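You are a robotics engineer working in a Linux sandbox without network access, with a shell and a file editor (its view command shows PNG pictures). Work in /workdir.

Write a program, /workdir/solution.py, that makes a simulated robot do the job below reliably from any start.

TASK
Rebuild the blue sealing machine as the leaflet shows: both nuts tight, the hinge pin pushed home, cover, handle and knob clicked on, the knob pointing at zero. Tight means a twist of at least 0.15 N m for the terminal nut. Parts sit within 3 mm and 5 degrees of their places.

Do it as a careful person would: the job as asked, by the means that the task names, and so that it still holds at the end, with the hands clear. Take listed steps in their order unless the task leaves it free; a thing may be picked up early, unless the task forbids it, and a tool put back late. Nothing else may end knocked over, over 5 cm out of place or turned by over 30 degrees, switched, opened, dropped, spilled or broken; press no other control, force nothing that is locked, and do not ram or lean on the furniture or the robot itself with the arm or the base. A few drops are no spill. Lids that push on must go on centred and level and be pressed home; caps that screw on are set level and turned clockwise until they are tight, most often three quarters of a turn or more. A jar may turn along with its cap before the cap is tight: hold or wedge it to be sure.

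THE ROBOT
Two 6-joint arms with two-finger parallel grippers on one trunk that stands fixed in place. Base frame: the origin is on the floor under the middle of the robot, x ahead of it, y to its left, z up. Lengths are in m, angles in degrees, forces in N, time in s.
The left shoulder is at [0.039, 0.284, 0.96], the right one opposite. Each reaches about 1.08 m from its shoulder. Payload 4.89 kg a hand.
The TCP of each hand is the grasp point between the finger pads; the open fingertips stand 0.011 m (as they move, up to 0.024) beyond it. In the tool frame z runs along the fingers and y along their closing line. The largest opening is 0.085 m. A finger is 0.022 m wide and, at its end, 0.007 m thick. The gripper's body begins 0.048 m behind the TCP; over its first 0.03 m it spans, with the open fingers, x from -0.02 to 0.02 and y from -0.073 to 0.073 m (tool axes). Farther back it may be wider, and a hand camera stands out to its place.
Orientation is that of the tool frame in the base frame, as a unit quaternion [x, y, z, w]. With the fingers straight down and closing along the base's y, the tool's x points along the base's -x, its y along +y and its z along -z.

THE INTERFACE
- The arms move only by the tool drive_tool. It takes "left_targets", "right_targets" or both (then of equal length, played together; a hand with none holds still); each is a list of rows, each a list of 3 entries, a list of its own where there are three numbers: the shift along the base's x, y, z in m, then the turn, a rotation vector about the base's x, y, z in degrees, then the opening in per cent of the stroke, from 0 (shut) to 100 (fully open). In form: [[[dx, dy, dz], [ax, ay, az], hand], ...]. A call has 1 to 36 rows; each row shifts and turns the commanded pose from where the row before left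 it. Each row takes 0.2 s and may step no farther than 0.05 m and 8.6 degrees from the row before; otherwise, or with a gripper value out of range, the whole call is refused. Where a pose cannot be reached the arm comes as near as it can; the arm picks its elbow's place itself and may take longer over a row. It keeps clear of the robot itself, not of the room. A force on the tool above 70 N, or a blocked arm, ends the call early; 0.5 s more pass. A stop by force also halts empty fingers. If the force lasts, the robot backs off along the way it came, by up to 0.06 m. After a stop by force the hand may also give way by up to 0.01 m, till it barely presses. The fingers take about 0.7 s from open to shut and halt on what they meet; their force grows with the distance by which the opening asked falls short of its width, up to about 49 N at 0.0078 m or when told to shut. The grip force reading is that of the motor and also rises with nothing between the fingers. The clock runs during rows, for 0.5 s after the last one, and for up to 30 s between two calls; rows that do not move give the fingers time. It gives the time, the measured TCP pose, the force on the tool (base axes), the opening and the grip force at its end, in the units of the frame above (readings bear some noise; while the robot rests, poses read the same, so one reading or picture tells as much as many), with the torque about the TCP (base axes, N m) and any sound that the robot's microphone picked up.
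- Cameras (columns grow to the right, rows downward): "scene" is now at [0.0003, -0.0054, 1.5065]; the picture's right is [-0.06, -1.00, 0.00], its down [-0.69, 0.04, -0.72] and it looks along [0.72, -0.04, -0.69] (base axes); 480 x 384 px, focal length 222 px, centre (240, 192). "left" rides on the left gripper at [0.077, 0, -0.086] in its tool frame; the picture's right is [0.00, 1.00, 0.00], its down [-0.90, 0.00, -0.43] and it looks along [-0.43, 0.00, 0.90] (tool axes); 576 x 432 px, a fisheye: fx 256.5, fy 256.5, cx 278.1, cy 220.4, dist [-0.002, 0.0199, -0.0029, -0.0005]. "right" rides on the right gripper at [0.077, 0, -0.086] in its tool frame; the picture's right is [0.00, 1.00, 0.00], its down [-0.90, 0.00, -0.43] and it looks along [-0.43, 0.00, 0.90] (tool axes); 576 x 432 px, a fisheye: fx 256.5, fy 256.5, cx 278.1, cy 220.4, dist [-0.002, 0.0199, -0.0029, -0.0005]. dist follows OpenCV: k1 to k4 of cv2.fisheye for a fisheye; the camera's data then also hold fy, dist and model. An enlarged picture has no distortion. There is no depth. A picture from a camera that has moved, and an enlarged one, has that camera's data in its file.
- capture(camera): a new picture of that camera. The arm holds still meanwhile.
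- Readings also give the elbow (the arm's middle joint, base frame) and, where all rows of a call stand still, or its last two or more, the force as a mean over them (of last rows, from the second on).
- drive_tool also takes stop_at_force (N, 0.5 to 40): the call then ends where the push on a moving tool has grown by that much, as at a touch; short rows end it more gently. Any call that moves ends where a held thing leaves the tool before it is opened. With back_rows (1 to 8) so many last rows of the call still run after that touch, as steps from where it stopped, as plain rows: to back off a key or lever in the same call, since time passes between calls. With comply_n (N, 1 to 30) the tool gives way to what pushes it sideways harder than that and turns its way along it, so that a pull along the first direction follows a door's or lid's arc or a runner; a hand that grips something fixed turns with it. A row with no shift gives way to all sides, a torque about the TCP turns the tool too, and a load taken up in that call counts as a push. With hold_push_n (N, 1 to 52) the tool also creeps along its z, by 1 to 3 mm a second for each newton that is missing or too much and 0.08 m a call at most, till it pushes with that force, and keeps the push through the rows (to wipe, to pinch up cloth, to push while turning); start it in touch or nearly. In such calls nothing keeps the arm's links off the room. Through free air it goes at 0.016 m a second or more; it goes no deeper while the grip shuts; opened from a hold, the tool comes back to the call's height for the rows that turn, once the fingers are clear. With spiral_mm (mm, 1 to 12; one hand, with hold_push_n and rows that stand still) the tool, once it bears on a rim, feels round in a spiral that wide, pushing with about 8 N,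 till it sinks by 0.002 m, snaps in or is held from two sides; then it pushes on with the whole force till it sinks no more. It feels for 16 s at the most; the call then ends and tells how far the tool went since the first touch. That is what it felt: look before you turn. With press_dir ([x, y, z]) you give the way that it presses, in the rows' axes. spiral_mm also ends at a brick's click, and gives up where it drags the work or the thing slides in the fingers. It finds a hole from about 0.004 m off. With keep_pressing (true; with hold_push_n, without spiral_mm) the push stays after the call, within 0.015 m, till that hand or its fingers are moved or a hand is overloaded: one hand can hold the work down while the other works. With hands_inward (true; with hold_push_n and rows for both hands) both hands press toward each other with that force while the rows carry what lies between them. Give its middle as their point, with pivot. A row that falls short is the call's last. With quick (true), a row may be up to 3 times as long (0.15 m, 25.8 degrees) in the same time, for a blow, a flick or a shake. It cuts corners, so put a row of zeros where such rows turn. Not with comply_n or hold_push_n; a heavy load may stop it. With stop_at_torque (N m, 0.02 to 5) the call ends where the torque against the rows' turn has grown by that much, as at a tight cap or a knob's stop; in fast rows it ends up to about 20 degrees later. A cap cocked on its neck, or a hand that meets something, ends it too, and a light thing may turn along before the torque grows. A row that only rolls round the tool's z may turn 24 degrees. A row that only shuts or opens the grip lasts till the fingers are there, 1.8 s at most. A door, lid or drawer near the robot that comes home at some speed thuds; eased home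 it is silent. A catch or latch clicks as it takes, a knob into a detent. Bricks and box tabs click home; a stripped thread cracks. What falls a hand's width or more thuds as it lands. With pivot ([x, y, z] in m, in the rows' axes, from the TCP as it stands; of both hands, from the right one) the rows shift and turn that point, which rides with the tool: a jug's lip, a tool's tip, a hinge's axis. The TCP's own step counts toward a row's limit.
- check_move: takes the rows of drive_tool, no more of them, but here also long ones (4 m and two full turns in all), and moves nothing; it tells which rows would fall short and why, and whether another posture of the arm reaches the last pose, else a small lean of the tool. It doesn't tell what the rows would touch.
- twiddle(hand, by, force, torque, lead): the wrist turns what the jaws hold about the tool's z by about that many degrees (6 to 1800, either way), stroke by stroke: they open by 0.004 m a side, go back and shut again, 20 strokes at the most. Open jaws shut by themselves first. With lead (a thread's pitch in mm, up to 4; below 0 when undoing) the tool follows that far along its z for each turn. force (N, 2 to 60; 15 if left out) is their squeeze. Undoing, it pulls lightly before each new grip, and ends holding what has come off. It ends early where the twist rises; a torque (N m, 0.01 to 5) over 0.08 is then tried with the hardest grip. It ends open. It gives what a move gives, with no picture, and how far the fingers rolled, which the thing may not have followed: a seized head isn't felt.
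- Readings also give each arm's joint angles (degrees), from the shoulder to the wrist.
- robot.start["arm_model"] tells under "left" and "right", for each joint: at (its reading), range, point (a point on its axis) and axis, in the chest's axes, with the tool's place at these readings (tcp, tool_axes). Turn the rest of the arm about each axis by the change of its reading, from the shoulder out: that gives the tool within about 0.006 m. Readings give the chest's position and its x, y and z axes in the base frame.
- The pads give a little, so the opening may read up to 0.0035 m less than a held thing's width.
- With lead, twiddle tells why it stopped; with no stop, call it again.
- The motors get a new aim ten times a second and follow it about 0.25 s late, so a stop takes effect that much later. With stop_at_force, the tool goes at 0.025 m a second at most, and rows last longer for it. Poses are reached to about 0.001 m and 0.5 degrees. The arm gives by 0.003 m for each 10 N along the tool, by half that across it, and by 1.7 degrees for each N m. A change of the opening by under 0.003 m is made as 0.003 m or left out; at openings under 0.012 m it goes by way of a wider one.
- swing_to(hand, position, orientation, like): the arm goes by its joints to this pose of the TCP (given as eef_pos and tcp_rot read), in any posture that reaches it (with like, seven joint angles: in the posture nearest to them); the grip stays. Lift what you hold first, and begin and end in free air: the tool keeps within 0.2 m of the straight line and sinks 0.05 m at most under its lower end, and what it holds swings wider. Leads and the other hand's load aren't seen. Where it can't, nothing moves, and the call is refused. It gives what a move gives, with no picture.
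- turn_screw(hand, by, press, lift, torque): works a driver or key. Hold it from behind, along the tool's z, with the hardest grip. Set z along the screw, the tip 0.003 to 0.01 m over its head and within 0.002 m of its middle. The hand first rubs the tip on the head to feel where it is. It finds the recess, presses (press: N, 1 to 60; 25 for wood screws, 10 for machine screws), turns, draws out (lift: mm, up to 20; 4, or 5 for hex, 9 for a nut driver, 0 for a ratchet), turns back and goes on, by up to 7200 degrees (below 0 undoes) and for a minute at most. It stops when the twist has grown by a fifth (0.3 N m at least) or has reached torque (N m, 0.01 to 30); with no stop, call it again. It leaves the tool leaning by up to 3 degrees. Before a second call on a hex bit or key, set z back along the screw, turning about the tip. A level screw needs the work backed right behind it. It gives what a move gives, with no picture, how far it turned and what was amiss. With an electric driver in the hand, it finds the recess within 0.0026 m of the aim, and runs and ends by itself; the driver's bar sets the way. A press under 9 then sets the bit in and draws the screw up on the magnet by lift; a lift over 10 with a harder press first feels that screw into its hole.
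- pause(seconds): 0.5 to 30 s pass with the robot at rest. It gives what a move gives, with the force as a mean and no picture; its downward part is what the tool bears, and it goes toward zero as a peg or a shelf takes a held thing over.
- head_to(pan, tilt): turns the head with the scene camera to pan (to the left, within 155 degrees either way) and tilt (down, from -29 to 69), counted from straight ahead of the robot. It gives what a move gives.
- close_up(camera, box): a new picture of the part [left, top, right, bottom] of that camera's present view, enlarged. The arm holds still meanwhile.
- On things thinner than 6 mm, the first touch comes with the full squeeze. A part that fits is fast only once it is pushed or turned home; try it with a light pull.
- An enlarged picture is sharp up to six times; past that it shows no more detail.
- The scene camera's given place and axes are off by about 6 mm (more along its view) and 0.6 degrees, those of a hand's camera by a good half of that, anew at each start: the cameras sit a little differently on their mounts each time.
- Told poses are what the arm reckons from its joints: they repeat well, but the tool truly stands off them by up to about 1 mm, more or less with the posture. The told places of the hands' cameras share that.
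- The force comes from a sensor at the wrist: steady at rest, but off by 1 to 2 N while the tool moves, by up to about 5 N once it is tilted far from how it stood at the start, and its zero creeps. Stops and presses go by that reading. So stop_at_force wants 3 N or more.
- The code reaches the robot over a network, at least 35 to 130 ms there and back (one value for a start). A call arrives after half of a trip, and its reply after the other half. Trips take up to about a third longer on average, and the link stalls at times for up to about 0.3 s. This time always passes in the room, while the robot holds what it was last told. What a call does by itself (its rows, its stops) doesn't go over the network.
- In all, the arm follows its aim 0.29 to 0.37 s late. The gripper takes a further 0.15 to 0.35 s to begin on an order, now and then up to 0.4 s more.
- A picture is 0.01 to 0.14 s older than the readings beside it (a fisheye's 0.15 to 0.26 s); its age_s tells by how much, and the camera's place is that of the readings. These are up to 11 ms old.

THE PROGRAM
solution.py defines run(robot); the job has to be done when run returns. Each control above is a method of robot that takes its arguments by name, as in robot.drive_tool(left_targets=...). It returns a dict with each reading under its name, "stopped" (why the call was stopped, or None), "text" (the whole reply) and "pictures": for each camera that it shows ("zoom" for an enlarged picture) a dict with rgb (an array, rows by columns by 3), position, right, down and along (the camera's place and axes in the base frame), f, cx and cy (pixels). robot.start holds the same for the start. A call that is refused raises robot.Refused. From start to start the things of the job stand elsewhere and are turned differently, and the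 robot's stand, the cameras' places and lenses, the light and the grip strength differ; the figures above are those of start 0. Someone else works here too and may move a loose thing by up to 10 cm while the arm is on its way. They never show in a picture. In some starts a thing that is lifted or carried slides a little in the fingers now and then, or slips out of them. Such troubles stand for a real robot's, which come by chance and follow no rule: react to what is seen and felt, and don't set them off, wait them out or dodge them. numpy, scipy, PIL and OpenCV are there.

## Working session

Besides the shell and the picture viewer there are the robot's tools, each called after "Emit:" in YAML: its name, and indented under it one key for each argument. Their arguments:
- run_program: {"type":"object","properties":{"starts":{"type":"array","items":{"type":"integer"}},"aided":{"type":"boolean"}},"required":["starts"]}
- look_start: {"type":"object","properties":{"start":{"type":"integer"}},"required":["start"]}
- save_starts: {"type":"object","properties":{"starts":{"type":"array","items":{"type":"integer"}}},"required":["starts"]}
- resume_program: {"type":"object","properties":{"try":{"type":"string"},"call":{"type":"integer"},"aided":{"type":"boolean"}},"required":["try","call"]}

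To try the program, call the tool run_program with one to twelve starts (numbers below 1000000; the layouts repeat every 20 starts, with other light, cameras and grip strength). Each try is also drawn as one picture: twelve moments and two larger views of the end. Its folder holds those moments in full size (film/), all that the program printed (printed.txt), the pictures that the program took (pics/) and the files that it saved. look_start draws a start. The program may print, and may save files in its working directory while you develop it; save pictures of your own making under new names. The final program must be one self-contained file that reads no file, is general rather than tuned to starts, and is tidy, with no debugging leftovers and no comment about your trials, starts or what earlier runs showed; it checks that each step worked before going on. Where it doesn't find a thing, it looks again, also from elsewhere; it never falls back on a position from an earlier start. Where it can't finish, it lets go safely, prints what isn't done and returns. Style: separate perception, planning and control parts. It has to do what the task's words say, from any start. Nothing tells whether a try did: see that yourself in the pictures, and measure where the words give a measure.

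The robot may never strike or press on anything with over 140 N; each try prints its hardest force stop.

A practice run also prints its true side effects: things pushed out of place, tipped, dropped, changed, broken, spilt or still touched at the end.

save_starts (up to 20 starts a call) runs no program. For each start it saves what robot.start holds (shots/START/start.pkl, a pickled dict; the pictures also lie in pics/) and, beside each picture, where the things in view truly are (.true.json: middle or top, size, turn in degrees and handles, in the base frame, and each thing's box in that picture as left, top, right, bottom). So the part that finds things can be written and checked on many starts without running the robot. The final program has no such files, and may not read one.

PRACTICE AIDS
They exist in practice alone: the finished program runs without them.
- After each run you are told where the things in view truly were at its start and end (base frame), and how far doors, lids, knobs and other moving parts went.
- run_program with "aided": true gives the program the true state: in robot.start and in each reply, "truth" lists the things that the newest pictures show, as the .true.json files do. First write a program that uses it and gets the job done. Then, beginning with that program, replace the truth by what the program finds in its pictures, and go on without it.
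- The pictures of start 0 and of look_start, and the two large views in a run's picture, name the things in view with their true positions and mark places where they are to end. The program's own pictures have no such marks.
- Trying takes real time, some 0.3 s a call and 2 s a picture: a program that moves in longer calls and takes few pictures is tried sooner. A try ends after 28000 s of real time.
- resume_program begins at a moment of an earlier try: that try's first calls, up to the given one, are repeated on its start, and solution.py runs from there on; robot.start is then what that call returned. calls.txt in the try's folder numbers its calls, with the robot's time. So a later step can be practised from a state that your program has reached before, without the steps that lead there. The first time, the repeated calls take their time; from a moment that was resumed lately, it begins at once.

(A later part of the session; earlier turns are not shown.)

```bash
cd /workdir && wc -l src/*.py dev/*.py && cat build.sh
```

```text
   85 src/a_geometry.py
  164 src/b_solids.py
  177 src/c_models.py
  208 src/d_fit.py
   53 src/f_eyes.py
  102 src/h_control.py
   72 dev/common.py
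   11 dev/e1.py
   22 dev/e10.py
   15 dev/e11.py
    9 dev/e12.py
   16 dev/e13.py
   30 dev/e14.py
   28 dev/e2.py
   22 dev/e3.py
   31 dev/e4.py
   35 dev/e5.py
   22 dev/e6.py
   28 dev/e7.py
   13 dev/e8.py
   26 dev/e9.py
   40 dev/kin.py
   15 dev/mont.py
   20 dev/t0.py
   19 dev/t1.py
   24 dev/t2.py
   38 dev/t3.py
   11 dev/t4.py
   44 dev/t5.py
   31 dev/t6.py
   23 dev/t7.py
   16 dev/t8.py
   21 dev/t9.py
  108 dev/x.py
   41 dev/xlib.py
 1620 total
#!/bin/bash
cd /workdir; cat src/*.py "$@" > solution.py
```

```bash
cd /workdir && cat src/a_geometry.py src/b_solids.py src/c_models.py
```

```text
import copy
import itertools
from dataclasses import dataclass, field

import cv2
import numpy as np
from scipy.spatial.transform import Rotation

MM = 0.001
HANDS = ("left", "right")
X, Y, Z = np.eye(3)


# ======================================================================
# Geometry: a pose is a 4 x 4 matrix, lengths are in m, angles in degrees
# ======================================================================

def unit(v):
    v = np.asarray(v, float)
    return v / np.maximum(np.linalg.norm(v, axis=-1, keepdims=True), 1e-12)


def pose(position=(0, 0, 0), rotation=None):
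    matrix = np.eye(4)
    matrix[:3, 3] = position
    if rotation is not None:
        matrix[:3, :3] = rotation
    return matrix


def shift(x=0.0, y=0.0, z=0.0):
    return pose((x, y, z))


def turn(axis, degrees):
    return pose(rotation=cv2.Rodrigues(np.radians(degrees) * np.asarray(axis, float))[0])


def inverse(matrix):
    return pose(-matrix[:3, :3].T @ matrix[:3, 3], matrix[:3, :3].T)


def apply(matrix, points):
    return np.asarray(points, float) @ matrix[:3, :3].T + matrix[:3, 3]


def nudge(step):
    """The pose of a small step: a shift in m, then a rotation vector in radians."""
    return pose(step[:3], cv2.Rodrigues(np.asarray(step[3:], float))[0])


def step_of(matrix):
    """The reverse of nudge."""
    return np.r_[matrix[:3, 3], Rotation.from_matrix(matrix[:3, :3]).as_rotvec()]


def apart(a, b):
    """The distance and the angle between two poses."""
    step = step_of(inverse(a) @ b)
    return np.linalg.norm(step[:3]), np.degrees(np.linalg.norm(step[3:]))


def heading(matrix):
    return np.degrees(np.arctan2(matrix[1, 0], matrix[0, 0]))


def wrap(degrees):
    return (degrees + 180.0) % 360.0 - 180.0


def grid(*spans):
    """Every combination of the given values, a row each."""
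    return np.array(list(itertools.product(*spans)), float)


def between(a, b, share):
    """The pose that share of the way from a to b."""
    return a @ nudge(share * step_of(inverse(a) @ b))


def moved(matrix, offset):
    """The same pose shifted along the base's axes."""
    return pose(offset) @ matrix


# ======================================================================
# Shapes: boxes and cylinders, their outlines and what a ray meets
# ======================================================================

@dataclass
class Solid:
    """A box, or a cylinder along its own z. Its edges count in a fit by their weight."""
    round: bool
    at: np.ndarray
    half: np.ndarray
    paint: str
    bevel: float = 0.0
    weight: float = 1.0

    def placed(self, frame, weight=None):
        return Solid(self.round, frame @ self.at, self.half, self.paint, self.bevel,
                     self.weight if weight is None else weight)

    def distance(self, points):
        """Signed distance of points from the surface."""
        local = (points - self.at[:3, 3]) @ self.at[:3, :3]
        if self.round:
            out = np.stack([np.hypot(local[..., 0], local[..., 1]) - self.half[0],
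                            np.abs(local[..., 2]) - self.half[2]], -1)
        else:
            out = np.abs(local) - self.half
        return np.linalg.norm(np.maximum(out, 0), axis=-1) + np.minimum(out.max(-1), 0)

    def hit(self, eye, rays):
        """How far each ray goes until it enters (inf if never), and the surface's normal there."""
        start = (eye - self.at[:3, 3]) @ self.at[:3, :3]
        way = rays @ self.at[:3, :3]
        way = np.where(np.abs(way) < 1e-9, 1e-9, way)
        middle, spread = -start / way, self.half / np.abs(way)
        near, far = middle - spread, middle + spread
        if self.round:
            a = way[:, 0] ** 2 + way[:, 1] ** 2
            b = way[:, :2] @ start[:2]
            square = b * b - a * (start[:2] @ start[:2] - self.half[0] ** 2)
            root = np.sqrt(np.maximum(square, 0))
            near[:, :2] = np.where(square > 0, (-b - root) / a, np.inf)[:, None]
            far[:, :2] = ((-b + root) / a)[:, None]
        enter = near.max(1)
        met = (enter < far.min(1)) & (enter > 0)
        normals = np.eye(3)[near.argmax(1)]
        if self.round:
            wall = met & (normals[:, 2] == 0)
            normals[wall] = unit((start + enter[wall, None] * way[wall]) * (X + Y))
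        return np.where(met, enter, np.inf), normals @ self.at[:3, :3].T

    def edges(self, eye, spacing):
        """Points, with tangents, on the edges that face the eye."""
        eye = (eye - self.at[:3, 3]) @ self.at[:3, :3]
        core = self.half - self.bevel
        lines = []
        if self.round:
            count = int(np.clip(2 * np.pi * core[0] / spacing, 20, 90))
            angle = (np.arange(count) + 0.5) * 2 * np.pi / count
            out = np.c_[np.cos(angle), np.sin(angle), 0 * angle]
            for sign in (-1, 1):
                lines.append((out * core[0] + sign * core[2] * Z, np.cross(Z, out), out, sign * Z + 0 * out))
            away = np.hypot(eye[0], eye[1])
            if away > self.half[0] and core[2] > MM:
                along = _spaced(core[2], spacing)[:, None] * Z
                for sign in (-1, 1):
                    angle = np.arctan2(eye[1], eye[0]) + sign * np.arccos(self.half[0] / away)
                    sides = [np.array([np.cos(angle + a), np.sin(angle + a), 0]) + 0 * along for a in (-0.5, 0, 0.5)]
                    lines.append((along + sides[1] * core[0], Z + 0 * along, sides[0], sides[2]))
        else:
            for k, (a, b, c) in enumerate(((X, Y, Z), (Y, Z, X), (Z, X, Y))):
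                along = _spaced(core[k], spacing)[:, None] * a
                for s, t in itertools.product((-1, 1), repeat=2):
                    lines.append((along + (s * b + t * c) * core, a + 0 * along, s * b + 0 * along, t * c + 0 * along))
        points, tangents, first, second = (np.concatenate(column) for column in zip(*lines))
        sight = eye - points
        seen = [(face * sight).sum(1) > self.bevel for face in (first, second)]
        rim = seen[0] != seen[1]
        keep = rim | (seen[0] & seen[1] & (self.bevel < 0.8 * MM))
        corner = unit(first + second)
        side = unit(np.cross(tangents, sight))
        side *= np.sign((side * corner).sum(1))[:, None]
        points = points + self.bevel * np.where(rim[:, None], side, corner)
        return apply(self.at, points[keep]), tangents[keep] @ self.at[:3, :3].T


def _spaced(half, spacing):
    count = int(np.clip(2 * half / spacing, 0 if half < MM else 2, 60))
    return ((np.arange(count) + 0.5) / max(count, 1) * 2 - 1) * half


def box(x, y, z, paint, bevel=0.0, weight=1.0):
    """A box from its spans in mm."""
    spans = np.array([x, y, z], float) * MM
    return Solid(False, pose(spans.mean(1)), np.abs(spans[:, 1] - spans[:, 0]) / 2, paint, bevel * MM, weight)


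def post(x, y, z, diameter, paint, bevel=0.0, weight=1.0):
    """An upright cylinder, in mm."""
    half = np.array([diameter, diameter, z[1] - z[0]]) * MM / 2
    return Solid(True, shift(x * MM, y * MM, np.mean(z) * MM), half, paint, bevel * MM, weight)


def rod(x, y, z, diameter, paint, bevel=0.0, weight=1.0):
    """A cylinder that lies along y, in mm."""
    half = np.array([diameter, diameter, y[1] - y[0]]) * MM / 2
    return Solid(True, shift(x * MM, np.mean(y) * MM, z * MM) @ turn(X, -90), half, paint, bevel * MM, weight)


def placed(solids, frame, weight=None):
    return [solid.placed(frame, weight) for solid in solids]


def corners_of(solids, margin=0.0):
    """The corners of the box round the solids."""
    signs = grid((-1, 1), (-1, 1), (-1, 1))
    points = np.concatenate([apply(solid.at, signs * solid.half) for solid in solids])
    return grid(*zip(points.min(0) - margin, points.max(0) + margin))


def cast(solids, eye, rays):
    """For each ray: the distance to the first solid, that solid's number (-1 for none) and its normal."""
    depth = np.full(len(rays), np.inf)
    index = np.full(len(rays), -1)
    face = np.zeros((len(rays), 3))
    for number, solid in enumerate(solids):
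        reach, side = solid.hit(eye, rays)
        nearer = reach < depth - 1e-6
        depth[nearer], index[nearer], face[nearer] = reach[nearer], number, side[nearer]
    return depth, index, face


@dataclass
class Outline:
    """Visible edge points of a shape, in the shape's frame."""
    points: np.ndarray
    tangents: np.ndarray
    weights: np.ndarray
    owners: np.ndarray


def outline(solids, eye, spacing, others=()):
    """The edges of solids that the eye sees, where the others do not hide them."""
    rows = []
    for number, solid in enumerate(solids):
        if solid.weight > 0:
            points, tangents = solid.edges(eye, spacing)
            rows.append((points, tangents, np.full(len(points), solid.weight), np.full(len(points), number)))
    points, tangents, weights, owners = (np.concatenate(column) for column in zip(*rows))
    sight = points - eye
    reach = np.linalg.norm(sight, axis=1)
    side = unit(np.cross(tangents, sight))
    scene = list(solids) + list(others)
    paints = np.array([solid.paint for solid in scene] + [""])
    (depth_a, solid_a, face_a), (depth_b, solid_b, face_b) = (
        cast(scene, eye, unit(sight + sign * 0.25 * MM * side)) for sign in (-1, 1))
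    own = (solid_a == owners) | (solid_b == owners)
    hidden = ((solid_a != owners) & (depth_a < reach - MM)) | ((solid_b != owners) & (depth_b < reach - MM))
    level = np.abs(np.minimum(depth_a, 9) - np.minimum(depth_b, 9)) < 2 * MM
    flush = np.abs((face_a * face_b).sum(1)) > 0.95
    seam = (paints[solid_a] == paints[solid_b]) & flush & level & (solid_a != solid_b)
    keep = own & ~hidden & ~seam
    return Outline(points[keep], tangents[keep], weights[keep], owners[keep])


# ======================================================================
# Models of the machine, its parts, their rests and the gripper (in mm)
# The body's x runs toward the hinge, its y from the dial to the back.
# ======================================================================

DECK, LINE, MIDDLE = 49.3, 16.1, -27.0
STUDS = (-110.0, 56.0)
SHAFT = (-30.0, -30.9)
HINGE = (110.0, 92.3)
CHEEK = 19.6
SIDES = (-1, 1)


def span(centre, near, far, side):
    return centre + side * near, centre + side * far


BODY = [
    box((-134.4, 134.4), (-54.5, 54.5), (3.2, DECK), "blue", 3.0, 0.3),
    *(box(span(MIDDLE, -63.6, 63.6, 1), span(LINE, 8.4, 10.6, s), (DECK, DECK + 3.9), "steel") for s in SIDES),
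    *(box(span(MIDDLE, 61.4, 63.6, s), span(LINE, -8.4, 8.4, 1), (DECK, DECK + 3.9), "steel") for s in SIDES),
    *(post(x, LINE, (DECK, DECK + 12.1), 16.1, "white") for x in STUDS),
    *(post(x, LINE, (DECK, DECK + 29.3), 4.8, "brass", 1.2) for x in STUDS),
    post(*SHAFT, (DECK - 2, DECK + 8.7), 5.9, "steel"),
    *(box((97.0, 128.7), span(LINE, 13.55, CHEEK, s), (DECK - 2, 103.0), "blue", 0.5) for s in SIDES),
    box((97.0, 127.7), span(LINE, -13.55, 13.55, 1), (DECK - 2, 82.6), "blue", 0.5),
    box((123.3, 127.7), span(LINE, -13.55, 13.55, 1), (80.0, 92.8), "blue", 0.5),
    *(rod(HINGE[0], span(LINE, CHEEK - 0.05, CHEEK + 0.05, s), HINGE[1], 7.2, "hole", 0, 0.5) for s in SIDES),
]

KNOB = [
    post(0, 0, (0, 16.1), 24.0, "white", 1.5),
    box((-1.2, 1.2), (-11.2, -1.3), (16.1, 16.3), "black"),
]

BAR = [box((-60, 60), (-7, 7), (0, 11.6), "cream", 0.5)]

STRIP = [
    box((-74, 74), (-2.5, 2.5), (0.3, 1.1), "steel"),
    *(box(span(0, 74, 92, s), (-7.9, 7.9), (0.2, 3.8), "brass", 0.3) for s in SIDES),
    *(post(83 * s, 0, (3.8, 3.85), 6.3, "hole") for s in SIDES),
]

NUT = [
    post(0, 0, (4.1, 12.4), 23.2, "black", 0.5),
    post(0, 0, (0, 4.1), 14.0, "black", 0.3, 0.0),
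    post(0, 0, (12.4, 12.45), 5.8, "hole", 0, 0.5),
]

COVER = [
    box((-58, 58), (-13.4, 13.4), (14.0, 15.8), "tan", 0.3),
    *(box((-58, 58), span(0, 11.3, 13.4, s), (0, 14.0), "tan", 0.3) for s in SIDES),
]

PEGS = (-104.5, -68.5)
ARM = [
    box((-121.3, 100.9), (-12.8, 12.8), (18.1, 35.6), "blue", 1.5),
    box((100.9, 120.3), (-12.9, 12.9), (18.1, 35.6), "blue", 0.3),
    box((-81.3, 35.6), (-10.9, 10.9), (6.1, 18.1), "steel", 0.3),
    box((-81.3, 35.6), (-10.8, 10.8), (0, 6.1), "red", 0.3),
    *(post(x, 0, (33, 40.8), 6.9, "steel") for x in PEGS),
    *(rod(110.25, span(0, 12.85, 12.95, s), 27.0, 6.6, "hole") for s in SIDES),
]

PIN = [
    rod(0, (-32.0, -13.7), 0, 16.0, "red", 1.5),
    rod(0, (-16.0, 27.0), 0, 6.0, "steel"),
    rod(0, (27.0, 32.0), 0, 2.5, "steel", 1.0, 0.0),
]

HANDLE = [
    box((-33.8, 33.8), (-17.8, 17.8), (6.6, 14.8), "black", 2.5),
    box((-33.8, 33.8), (-17.8, 17.8), (0, 6.6), "black", 0.5),
]

STRIP_REST = [
    box((-75, 75), (-20, 20), (0, 4), "tan", 0.3),
    *(box(span(0, 45, 55, s), (-20, 20), (4, 16), "tan", 0.3) for s in SIDES),
]

PIN_REST = [
    box((-20, 20), (-37.5, 37.5), (0, 5), "tan", 0.3),
    *(box(span(0, 3, 11, s), span(y, -4, 4, 1), (5, 27), "tan", 0.3) for s in SIDES for y in (-6, 22)),
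]

# The leaflet's frame lies under the middle of its lower edge; its y points back.
LEAFLET = [box((-210, 210), (0, 3), (0, 297), "white").placed(turn(X, -27))]

FULL_GAP = 0.0853
CAMERA_IN_TOOL = pose((0.077, 0, -0.086), turn(Y, -25.5)[:3, :3] @ turn(Z, 90)[:3, :3])
FINGERS_DOWN = turn(Y, 180)


def fingertip(gap):
    """How far the fingertips stand beyond the TCP; their links swing on an arc."""
    return np.sqrt(0.0575 ** 2 - (0.037 - (FULL_GAP - gap) / 2) ** 2) - 0.0327


def finger_pads(gap):
    """The two pads with their round corners, in the tool's frame."""
    inner, tip, solids = gap / 2 / MM, fingertip(gap) / MM, []
    for s in SIDES:
        for near, far, paint in ((0, 1.5, "black"), (1.5, 6.6, "grey")):
            y = sorted(span(0, inner + near, inner + far, s))
            solids += [box((-11, 11), y, (tip - 37.2, tip - 5.3), paint),
                       box((-5.7, 5.7), y, (tip - 6.3, tip), paint),
                       *(rod(5.7 * t, y, tip - 5.3, 10.6, paint) for t in SIDES)]
    return solids


def finger_links(gap):
    """Rough bounds of what carries the pads, in the tool's frame."""
    inner, tip = gap / 2 / MM, fingertip(gap) / MM
    solids = [box((-24, 28), (-75, 75), (-130, -66), "black", 0, 0)]
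    for s in SIDES:
        solids += [box((-8.5, 8.5), span(0, inner + 6.6, inner + 15, s), (tip - 45, tip - 9), "black", 0, 0),
                   box((-13, 13), span(0, inner + 2.2, inner + 34, s), (tip - 60, tip - 39), "black", 0, 0),
                   box((-20, 20), span(0, min(inner, 4 + inner / 2) + 2, inner + 42, s), (-80, tip - 57), "black", 0, 0)]
    return solids


def gripper_blinds(gap):
    """What the gripper hides from a camera, with a little to spare."""
    inner, tip = gap / 2 / MM, fingertip(gap) / MM
    pads = [box((-11.6, 11.6), span(0, inner + 0.2, inner + 7.6, s), (tip - 38, tip + 0.3), "black") for s in SIDES]
    return pads + finger_links(gap)


@dataclass
class Grip:
    """One way to take a part: the width between the pads, and where and how they may lie on it (mm)."""
    width: float
    floor: float
    yaws: tuple = (0, 180)
    spots: tuple = (0,)
    lean: float = 30
    cost: float = 0.0


@dataclass
class Part:
    """A part: its shape, its seats on the body, the turns that leave it alike, and its grips."""
    name: str
    solids: list
    seats: list
    alike: list
    grips: list
    entry: float
    raised: float = 0.0
    way_in: np.ndarray = field(default_factory=lambda: -Z)


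def seat(x, y, z):
    return shift(x * MM, y * MM, z * MM)


ALL_ROUND = tuple(range(0, 360, 15))
ONE_WAY = [np.eye(4)]
EITHER_END = [np.eye(4), turn(Z, 180)]
ARM_SEAT = seat(HINGE[0] - 110.25, LINE, HINGE[1] - 27.0)

PARTS = {part.name: part for part in (
    Part("knob", KNOB, [seat(*SHAFT, DECK + 1)], ONE_WAY, [Grip(24, 2.5, ALL_ROUND)], 9 * MM),
    Part("bar", BAR, [seat(MIDDLE, LINE, DECK)], EITHER_END, [Grip(14, 4.5, spots=(0, -20, 20))], 4 * MM),
    Part("strip", STRIP, [seat(MIDDLE, LINE, DECK + 12)], EITHER_END,
         [Grip(5, -3.5, spots=(0, -15, 15, -28, 28), lean=20)], 17.5 * MM, 16 * MM),
    Part("nut", NUT, [seat(x, LINE, DECK + 16) for x in STUDS], [turn(Z, a) for a in ALL_ROUND],
         [Grip(23, 2.0, ALL_ROUND)], 13.5 * MM),
    Part("cover", COVER, [seat(MIDDLE, LINE, DECK)], EITHER_END, [Grip(26.8, 3.5, spots=(0, -15, 15))], 13.5 * MM),
    Part("arm", ARM, [ARM_SEAT], ONE_WAY, [Grip(25.6, 17.0, spots=(15, 0, 30, 45, -15))], 20 * MM),
    Part("pin", PIN, [seat(HINGE[0], LINE - CHEEK + 13.7, HINGE[1])], [turn(Y, a) for a in range(-60, 61, 10)],
         [Grip(16, -7.5, (90, 270))], 46 * MM, 25.4 * MM, Y),
    Part("handle", HANDLE, [ARM_SEAT @ seat(np.mean(PEGS), 0, 35.6)], EITHER_END,
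         [Grip(35.6, 2.5, spots=(0, -10, 10)), Grip(67.6, 2.5, (90, 270), cost=2.0)], 6.5 * MM),
)}
```

```bash
cd /workdir && cat src/d_fit.py src/f_eyes.py src/h_control.py
```

```text
# ======================================================================
# Perception: pictures, and the fit of a shape's edges to them
# ======================================================================

class View:
    """A picture with its camera's pose, and the solids that may stand in front of what is sought."""

    def __init__(self, picture, correction=None, blinds=()):
        self.rgb = np.asarray(picture["rgb"])
        axes = np.c_[picture["right"], picture["down"], picture["along"]]
        self.told = pose(picture["position"], Rotation.from_matrix(axes).as_matrix())
        self.camera = self.told if correction is None else self.told @ correction
        self.focal = float(picture["f"])
        self.centre = np.array([picture["cx"], picture["cy"]], float)
        self.lens = picture.get("dist") if picture.get("model") == "fisheye" else None
        self.size = np.array(self.rgb.shape[1::-1])
        self.blinds = list(blinds)
        self._tones = {}

    @property
    def eye(self):
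        return self.camera[:3, 3]

    def behind(self, blinds):
        """The same picture with other solids standing in it."""
        view = copy.copy(self)
        view.blinds = list(blinds)
        return view

    def project(self, points):
        return project(self.camera, self.focal, self.centre, self.lens, points)

    def shows(self, pixels, margin=2):
        return ((pixels > margin) & (pixels < self.size - 1 - margin)).all(-1)

    def pixel_size(self, point):
        return np.linalg.norm(point - self.eye) / self.focal

    def tones(self, blur):
        """Lightness and two colour channels, scaled so that shade counts less than paint."""
        if blur not in self._tones:
            light = cv2.GaussianBlur(self.rgb.astype(np.float32), (0, 0), blur) + 25
            mix = np.array([[0.33, 0.34, 0.33], [0.8, 0.0, -0.8], [-0.5, 1.0, -0.5]], np.float32)
            self._tones[blur] = cv2.transform(light, mix)
        return self._tones[blur]


def project(camera, focal, centre, lens, points):
    local = (np.asarray(points) - camera[:3, 3]) @ camera[:3, :3]
    if lens is None:
        return local[..., :2] / np.maximum(local[..., 2:], 1e-4) * focal + centre - 0.5
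    radius = np.maximum(np.linalg.norm(local[..., :2], axis=-1, keepdims=True), 1e-9)
    angle = np.arctan2(radius, local[..., 2:])
    bent = angle * (1 + sum(k * angle ** (2 * n + 2) for n, k in enumerate(lens)))
    return local[..., :2] / radius * bent * focal + centre - 0.5


def sample(image, pixels):
    """The image's values at an array of pixel positions."""
    flat = np.asarray(pixels, np.float32).reshape(-1, 2)
    width = 4096
    grid = np.resize(flat, (-(-len(flat) // width), width, 2))
    values = cv2.remap(image, grid, None, cv2.INTER_LINEAR, borderMode=cv2.BORDER_REPLICATE)
    return values.reshape((-1,) + image.shape[2:])[:len(flat)].reshape(pixels.shape[:-1] + image.shape[2:])


@dataclass
class Matches:
    """Edge points of a shape, each paired with the edge found across it in one view."""
    view: View
    points: np.ndarray
    normals: np.ndarray
    found: np.ndarray
    weights: np.ndarray
    worth: np.ndarray
    owners: np.ndarray

    def errors(self, at):
        """How far each point lies from its found edge, in pixels."""
        return ((self.view.project(apply(at, self.points)) - self.found) * self.normals).sum(1)

    def slopes(self, at):
        """The errors' change for a step of the shape in its own frame."""
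        errors = self.errors(at)
        return np.stack([(self.errors(at @ nudge(step)) - errors) / 1e-5 for step in np.eye(6) * 1e-5], 1)


def seen_outline(view, solids, at, spacing=7):
    """A shape's outline in a view, with the pixels of its points and their normals there."""
    back = inverse(at)
    edges = outline(solids, apply(back, view.eye), spacing * view.pixel_size(at[:3, 3]), placed(view.blinds, back))
    pixels = view.project(apply(at, edges.points))
    along = unit(view.project(apply(at, edges.points + 1e-4 * edges.tangents)) - pixels)
    return edges, pixels, np.c_[-along[:, 1], along[:, 0]]


def match_edges(view, solids, at, reach):
    """Look across every visible edge point, as far as reach (m), for an edge in the picture."""
    edges, pixels, normals = seen_outline(view, solids, at)
    inside = view.shows(pixels, 4)
    pixels, normals = pixels[inside], normals[inside]
    span = float(np.clip(reach / view.pixel_size(at[:3, 3]), 2.5, 40))
    offsets = np.arange(-np.ceil(span) - 2, np.ceil(span) + 3)
    along = np.c_[normals[:, 1], -normals[:, 0]]
    line = pixels[:, None] + offsets[:, None] * normals[:, None]
    if not len(line):
        return Matches(view, edges.points[:0], normals, pixels, np.zeros(0), np.zeros(0), edges.owners[:0])
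    tones = view.tones(0.8 if span < 8 else 1.4)
    profile = sum(sample(tones, line + slide * along[:, None]) for slide in (-2, 0, 2)) / 3
    rise = np.linalg.norm(profile[:, 2:] - profile[:, :-2], axis=2) / 2
    before, here, after = rise[:, :-2], rise[:, 1:-1], rise[:, 2:]
    offsets, contrast = offsets[2:-2], here / profile[:, 2:-2, 0]
    merit = np.where((here >= before) & (here > after), np.sqrt(contrast), 0) * np.exp(-(offsets / span) ** 2)
    pick = np.arange(len(line)), merit.argmax(1)
    bend = np.minimum(before[pick] - 2 * here[pick] + after[pick], -1e-9)
    across = offsets[pick[1]] + np.clip(0.5 * (before[pick] - after[pick]) / bend, -0.5, 0.5)
    clarity = np.clip((contrast[pick] - 0.008) / 0.02, 0, 1) * (merit[pick] > 0)
    worth = edges.weights[inside]
    return Matches(view, edges.points[inside], normals, pixels + across[:, None] * normals,
                   clarity * worth, worth, edges.owners[inside])


@dataclass
class Fit:
    """A fitted pose, the share of the outline that was found in place, and the pose's information matrix."""
    at: np.ndarray
    support: float
    count: float
    information: np.ndarray


def spread(shifts, turns):
    """The information matrix of a pose known to these deviations (mm, degrees) in its own frame."""
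    deviations = np.r_[np.broadcast_to(shifts, 3) * MM, np.radians(np.broadcast_to(turns, 3))]
    return np.diag(1 / deviations ** 2)


def fit_shape(sights, start, belief, reaches, expected=None):
    """Move a shape until its edges lie on those of the pictures.

    sights pairs each view with the solids that it shows, belief ties the shape to
    its expected pose, and reaches (mm) tell how far each round looks for edges.
    """
    at, expected = start, start if expected is None else expected
    information, support, count = belief, 0.0, 0.0
    for reach in np.array(reaches) * MM:
        batches = [match_edges(view, solids, at, reach) for view, solids in sights]
        for narrowing in (1.0, 0.7, 0.5, 0.4):
            information = belief.copy()
            pull = belief @ step_of(inverse(at) @ expected)
            support = count = 0.0
            for matches in batches:
                pixel = matches.view.pixel_size(at[:3, 3])
                scale = max(narrowing * reach / pixel, 1.2)
                errors, slopes = matches.errors(at), matches.slopes(at)
                weights = matches.weights * np.maximum(1 - (errors / (1.6 * scale)) ** 2, 0) ** 2
                support += weights.sum()
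                count += matches.worth.sum()
                weights = weights / scale ** 2
                information += slopes.T @ (slopes * weights[:, None])
                pull -= slopes.T @ (errors * weights)
            at = at @ nudge(np.linalg.solve(information, pull))
    return Fit(at, support / max(count, 1e-9), count, information)


def trial_steps(shifts, turns, grain, size):
    """Poses all over these ranges (mm, degrees), so close that a shape of that size (mm) moves a grain between them."""
    gaps = np.r_[[grain] * 3, [np.degrees(grain / size)] * 3]
    ranges = np.r_[shifts, turns]
    table = grid(*(np.linspace(-far, far, 2 * int(np.ceil(far / gap)) + 1) for far, gap in zip(ranges, gaps)))
    steps = np.tile(np.eye(4), (len(table), 1, 1))
    steps[:, :3, 3] = table[:, :3] * MM
    steps[:, :3, :3] = Rotation.from_rotvec(table[:, 3:], degrees=True).as_matrix()
    return steps


def scan(sights, start, steps, grain, keep):
    """Try steps from a pose, and return the few unlike poses at which the outline stands out most."""
    poses = start @ steps
    scores = np.zeros(len(poses))
    for view, solids in sights:
        width = float(np.clip(0.6 * grain * MM / view.pixel_size(start[:3, 3]), 1.0, 6.0))
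        edges, _, normals = seen_outline(view, solids, start, 14)
        if not len(normals):
            continue
        pixels = view.project(edges.points @ poses[:, :3, :3].transpose(0, 2, 1) + poses[:, None, :3, 3])
        tones = view.tones(round(0.7 * width, 1))
        outer, inner = sample(tones, pixels + width * normals), sample(tones, pixels - width * normals)
        contrast = 2 * np.linalg.norm(outer - inner, axis=2) / (outer + inner)[..., 0]
        scores += (np.tanh(contrast / 0.15) * view.shows(pixels)) @ edges.weights
    corners, best = corners_of(sights[0][1]), []
    for at in poses[np.argsort(-scores)[:300]]:
        if all(np.abs(apply(at, corners) - apply(other, corners)).max() > 1.9 * grain * MM for other in best):
            best.append(at)
        if len(best) == keep:
            break
    return best


def locate(sights, guess, belief, shifts, turns=(0, 0, 0), grain=1.0, keep=3):
    """The best fit of a shape within these ranges (mm, degrees, in its own frame) of a guess."""
    size = np.abs(corners_of(sights[0][1])).max() / MM
    starts = scan(sights, guess, trial_steps(shifts, turns, grain, size), grain, keep)
    reaches = np.geomspace(1.5 * grain, 0.35, 4)
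    fits = [fit_shape(sights, at, belief, reaches, guess) for at in starts]
    return max(fits, key=lambda fit: fit.support * np.sqrt(fit.count))


class Eyes:
    """Takes pictures, and knows how the cameras truly sit on their mounts."""

    def __init__(self, rig):
        self.rig = rig
        self.lenses = {name: View(picture) for name, picture in rig.reading["pictures"].items()}
        self.corrections = {name: np.eye(4) for name in self.lenses}
        self.mounts = {hand: inverse(rig.tool(hand)) @ self.lenses[hand].told for hand in HANDS}

    def camera(self, name):
        told = self.rig.tool(name) @ self.mounts[name] if name in HANDS else self.lenses[name].told
        return told @ self.corrections[name]

    def own_blinds(self, name):
        return placed(gripper_blinds(self.rig.gap(name)), self.rig.tool(name)) if name in HANDS else []

    def wide(self, name):
        """A whole picture of a camera."""
        picture = self.rig.call("capture", camera=name)["pictures"][name]
        self.lenses[name] = View(picture) if name not in HANDS else self.lenses[name]
        return View(picture, self.corrections[name], self.own_blinds(name))

    def close(self, name, points):
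        """An enlarged picture that takes in the points, as far as the camera sees them."""
        lens = self.lenses[name]
        pixels = project(self.camera(name), lens.focal, lens.centre, lens.lens, points)
        low, high = np.clip(pixels.min(0), 0, lens.size), np.clip(pixels.max(0), 0, lens.size)
        half = np.maximum((high - low) / 2, lens.size[1] / 12)
        middle = np.clip((low + high) / 2, half, lens.size - half)
        corners = [int(round(value)) for value in np.r_[middle - half, middle + half]]
        picture = self.rig.call("close_up", camera=name, box=corners)["pictures"]["zoom"]
        return View(picture, self.corrections[name], self.own_blinds(name))

    def finger_sight(self, hand):
        """A picture of a hand's own pads, and their gap."""
        gap = self.rig.gap(hand)
        bounds = corners_of(finger_pads(gap), 12 * MM)
        return self.close(hand, apply(self.rig.tool(hand), bounds)), gap

    def calibrate(self, hand, shots):
        """Find from pictures of the pads where the hand's camera sits. Tells whether that worked."""
        tool = self.rig.tool(hand)

        def sights(at):
            return [(view.behind(placed(finger_links(gap), at)), finger_pads(gap)) for view, gap in shots]

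        rough = locate(sights(tool), tool, spread(5, 0.6), (11, 11, 11), grain=1.2, keep=5)
        fit = fit_shape(sights(rough.at), rough.at, spread(5, 0.6), (0.8, 0.4, 0.3), tool)
        seen_from = shots[-1][0]
        self.corrections[hand] = inverse(seen_from.told) @ tool @ inverse(fit.at) @ seen_from.camera
        return fit.support > 0.7


# ======================================================================
# Control: the robot's readings and its plain moves
# ======================================================================

class Rig:
    """The robot with its latest readings."""

    def __init__(self, robot):
        self.robot = robot
        self.reading = robot.start
        self.openings = dict.fromkeys(HANDS, 100.0)
        self.zeros = dict.fromkeys(HANDS, np.zeros(3))
        self.sounds = []

    def call(self, control, **arguments):
        reply = getattr(self.robot, control)(**arguments)
        self.reading = {**self.reading, **reply}
        if reply.get("heard"):
            self.sounds.append(str(reply["heard"]))
        return reply

    def tool(self, hand):
        return pose(self.reading[hand + "_eef_pos"], Rotation.from_quat(self.reading[hand + "_tcp_rot"]).as_matrix())

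    def gap(self, hand):
        return self.reading[hand + "_finger_gap"]

    def rest(self, seconds=0.5):
        self.call("pause", seconds=seconds)

    def tare(self, hand):
        """Take the force that the resting tool feels now as none, and forget what was heard."""
        self.rest()
        self.zeros[hand] = np.array(self.reading[hand + "_mean force"])
        self.sounds = []

    def force(self, hand):
        return np.array(self.reading[hand + "_force"]) - self.zeros[hand]

    def snapped(self):
        return any("snap" in sound for sound in self.sounds)

    def play(self, hand, path, **options):
        """Go through the poses, a row each. Tells why the robot stopped early, if it did."""
        rows, last = [], self.tool(hand)
        for at in path:
            roll = Rotation.from_matrix(at[:3, :3] @ last[:3, :3].T).as_rotvec(degrees=True)
            rows.append([(at[:3, 3] - last[:3, 3]).tolist(), roll.tolist(), self.openings[hand]])
            last = at
        for first in range(0, len(rows), 36):
            stopped = self.call("drive_tool", **{hand + "_targets": rows[first:first + 36]}, **options)["stopped"]
            if stopped:
                return stopped
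        return None

    def line(self, hand, goal, stride=30 * MM, **options):
        """Go straight to a pose."""
        start = self.tool(hand)
        distance, angle = apart(start, goal)
        count = int(max(distance / stride, angle / 8)) + 1
        return self.play(hand, [between(start, goal, (k + 1) / count) for k in range(count)], **options)

    def align(self, hand, goal, way, probes, within=0.25 * MM):
        """Come to rest at a pose, so that the probes (tool frame) are in line along the way.

        The joints stick, so each try swings out a little and comes back.
        """
        self.line(hand, goal)
        for attempt in range(10):
            here = self.tool(hand)
            miss = apply(here, probes) - apply(goal, probes)
            if np.linalg.norm(np.cross(miss, way), axis=1).max() < within * (1 + attempt / 8):
                break
            aim = between(here, goal, 0.6)
            aside = turn(way, 137 * attempt)[:3, :3] @ unit(np.cross(way, X + Y + Z))
            out = moved(aim @ turn(Z, 1.5 * (-1) ** attempt), (2.5 * aside - 4 * way) * MM)
            self.play(hand, [out, moved(aim, -3 * MM * way), aim])
        print('      align',attempt,miss[0]*1000)

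    def set_gap(self, hand, gap):
        self.openings[hand] = float(np.clip(100 * gap / FULL_GAP, 0, 100))
        self.play(hand, [self.tool(hand)] * 3)

    def press(self, hand, way, force, travel, twist=np.inf):
        """Push along a way in small steps, yielding to the sides.

        It ends at the force, at the travel, at a snap, or where the torque has grown by twist.
        """
        start, slack = self.tool(hand)[:3, 3], np.array(self.reading[hand + "_torque"])
        for _ in range(80):
            felt = self.force(hand)
            push, gone = -felt @ way, (self.tool(hand)[:3, 3] - start) @ way
            strain = np.linalg.norm(self.reading[hand + "_torque"] - slack)
            if self.snapped() or push > force or gone > travel or strain > twist:
                break
            aside = felt + push * way
            aside *= np.clip(1 - 1.0 / max(np.linalg.norm(aside), 1e-6), 0, 1)
            step = way * np.clip((force - push) * 0.5, 1.0, 2.0) + np.clip(aside * 0.2, -1, 1)
            self.play(hand, [moved(self.tool(hand), step * MM)])
            TRACE(self, hand)
```

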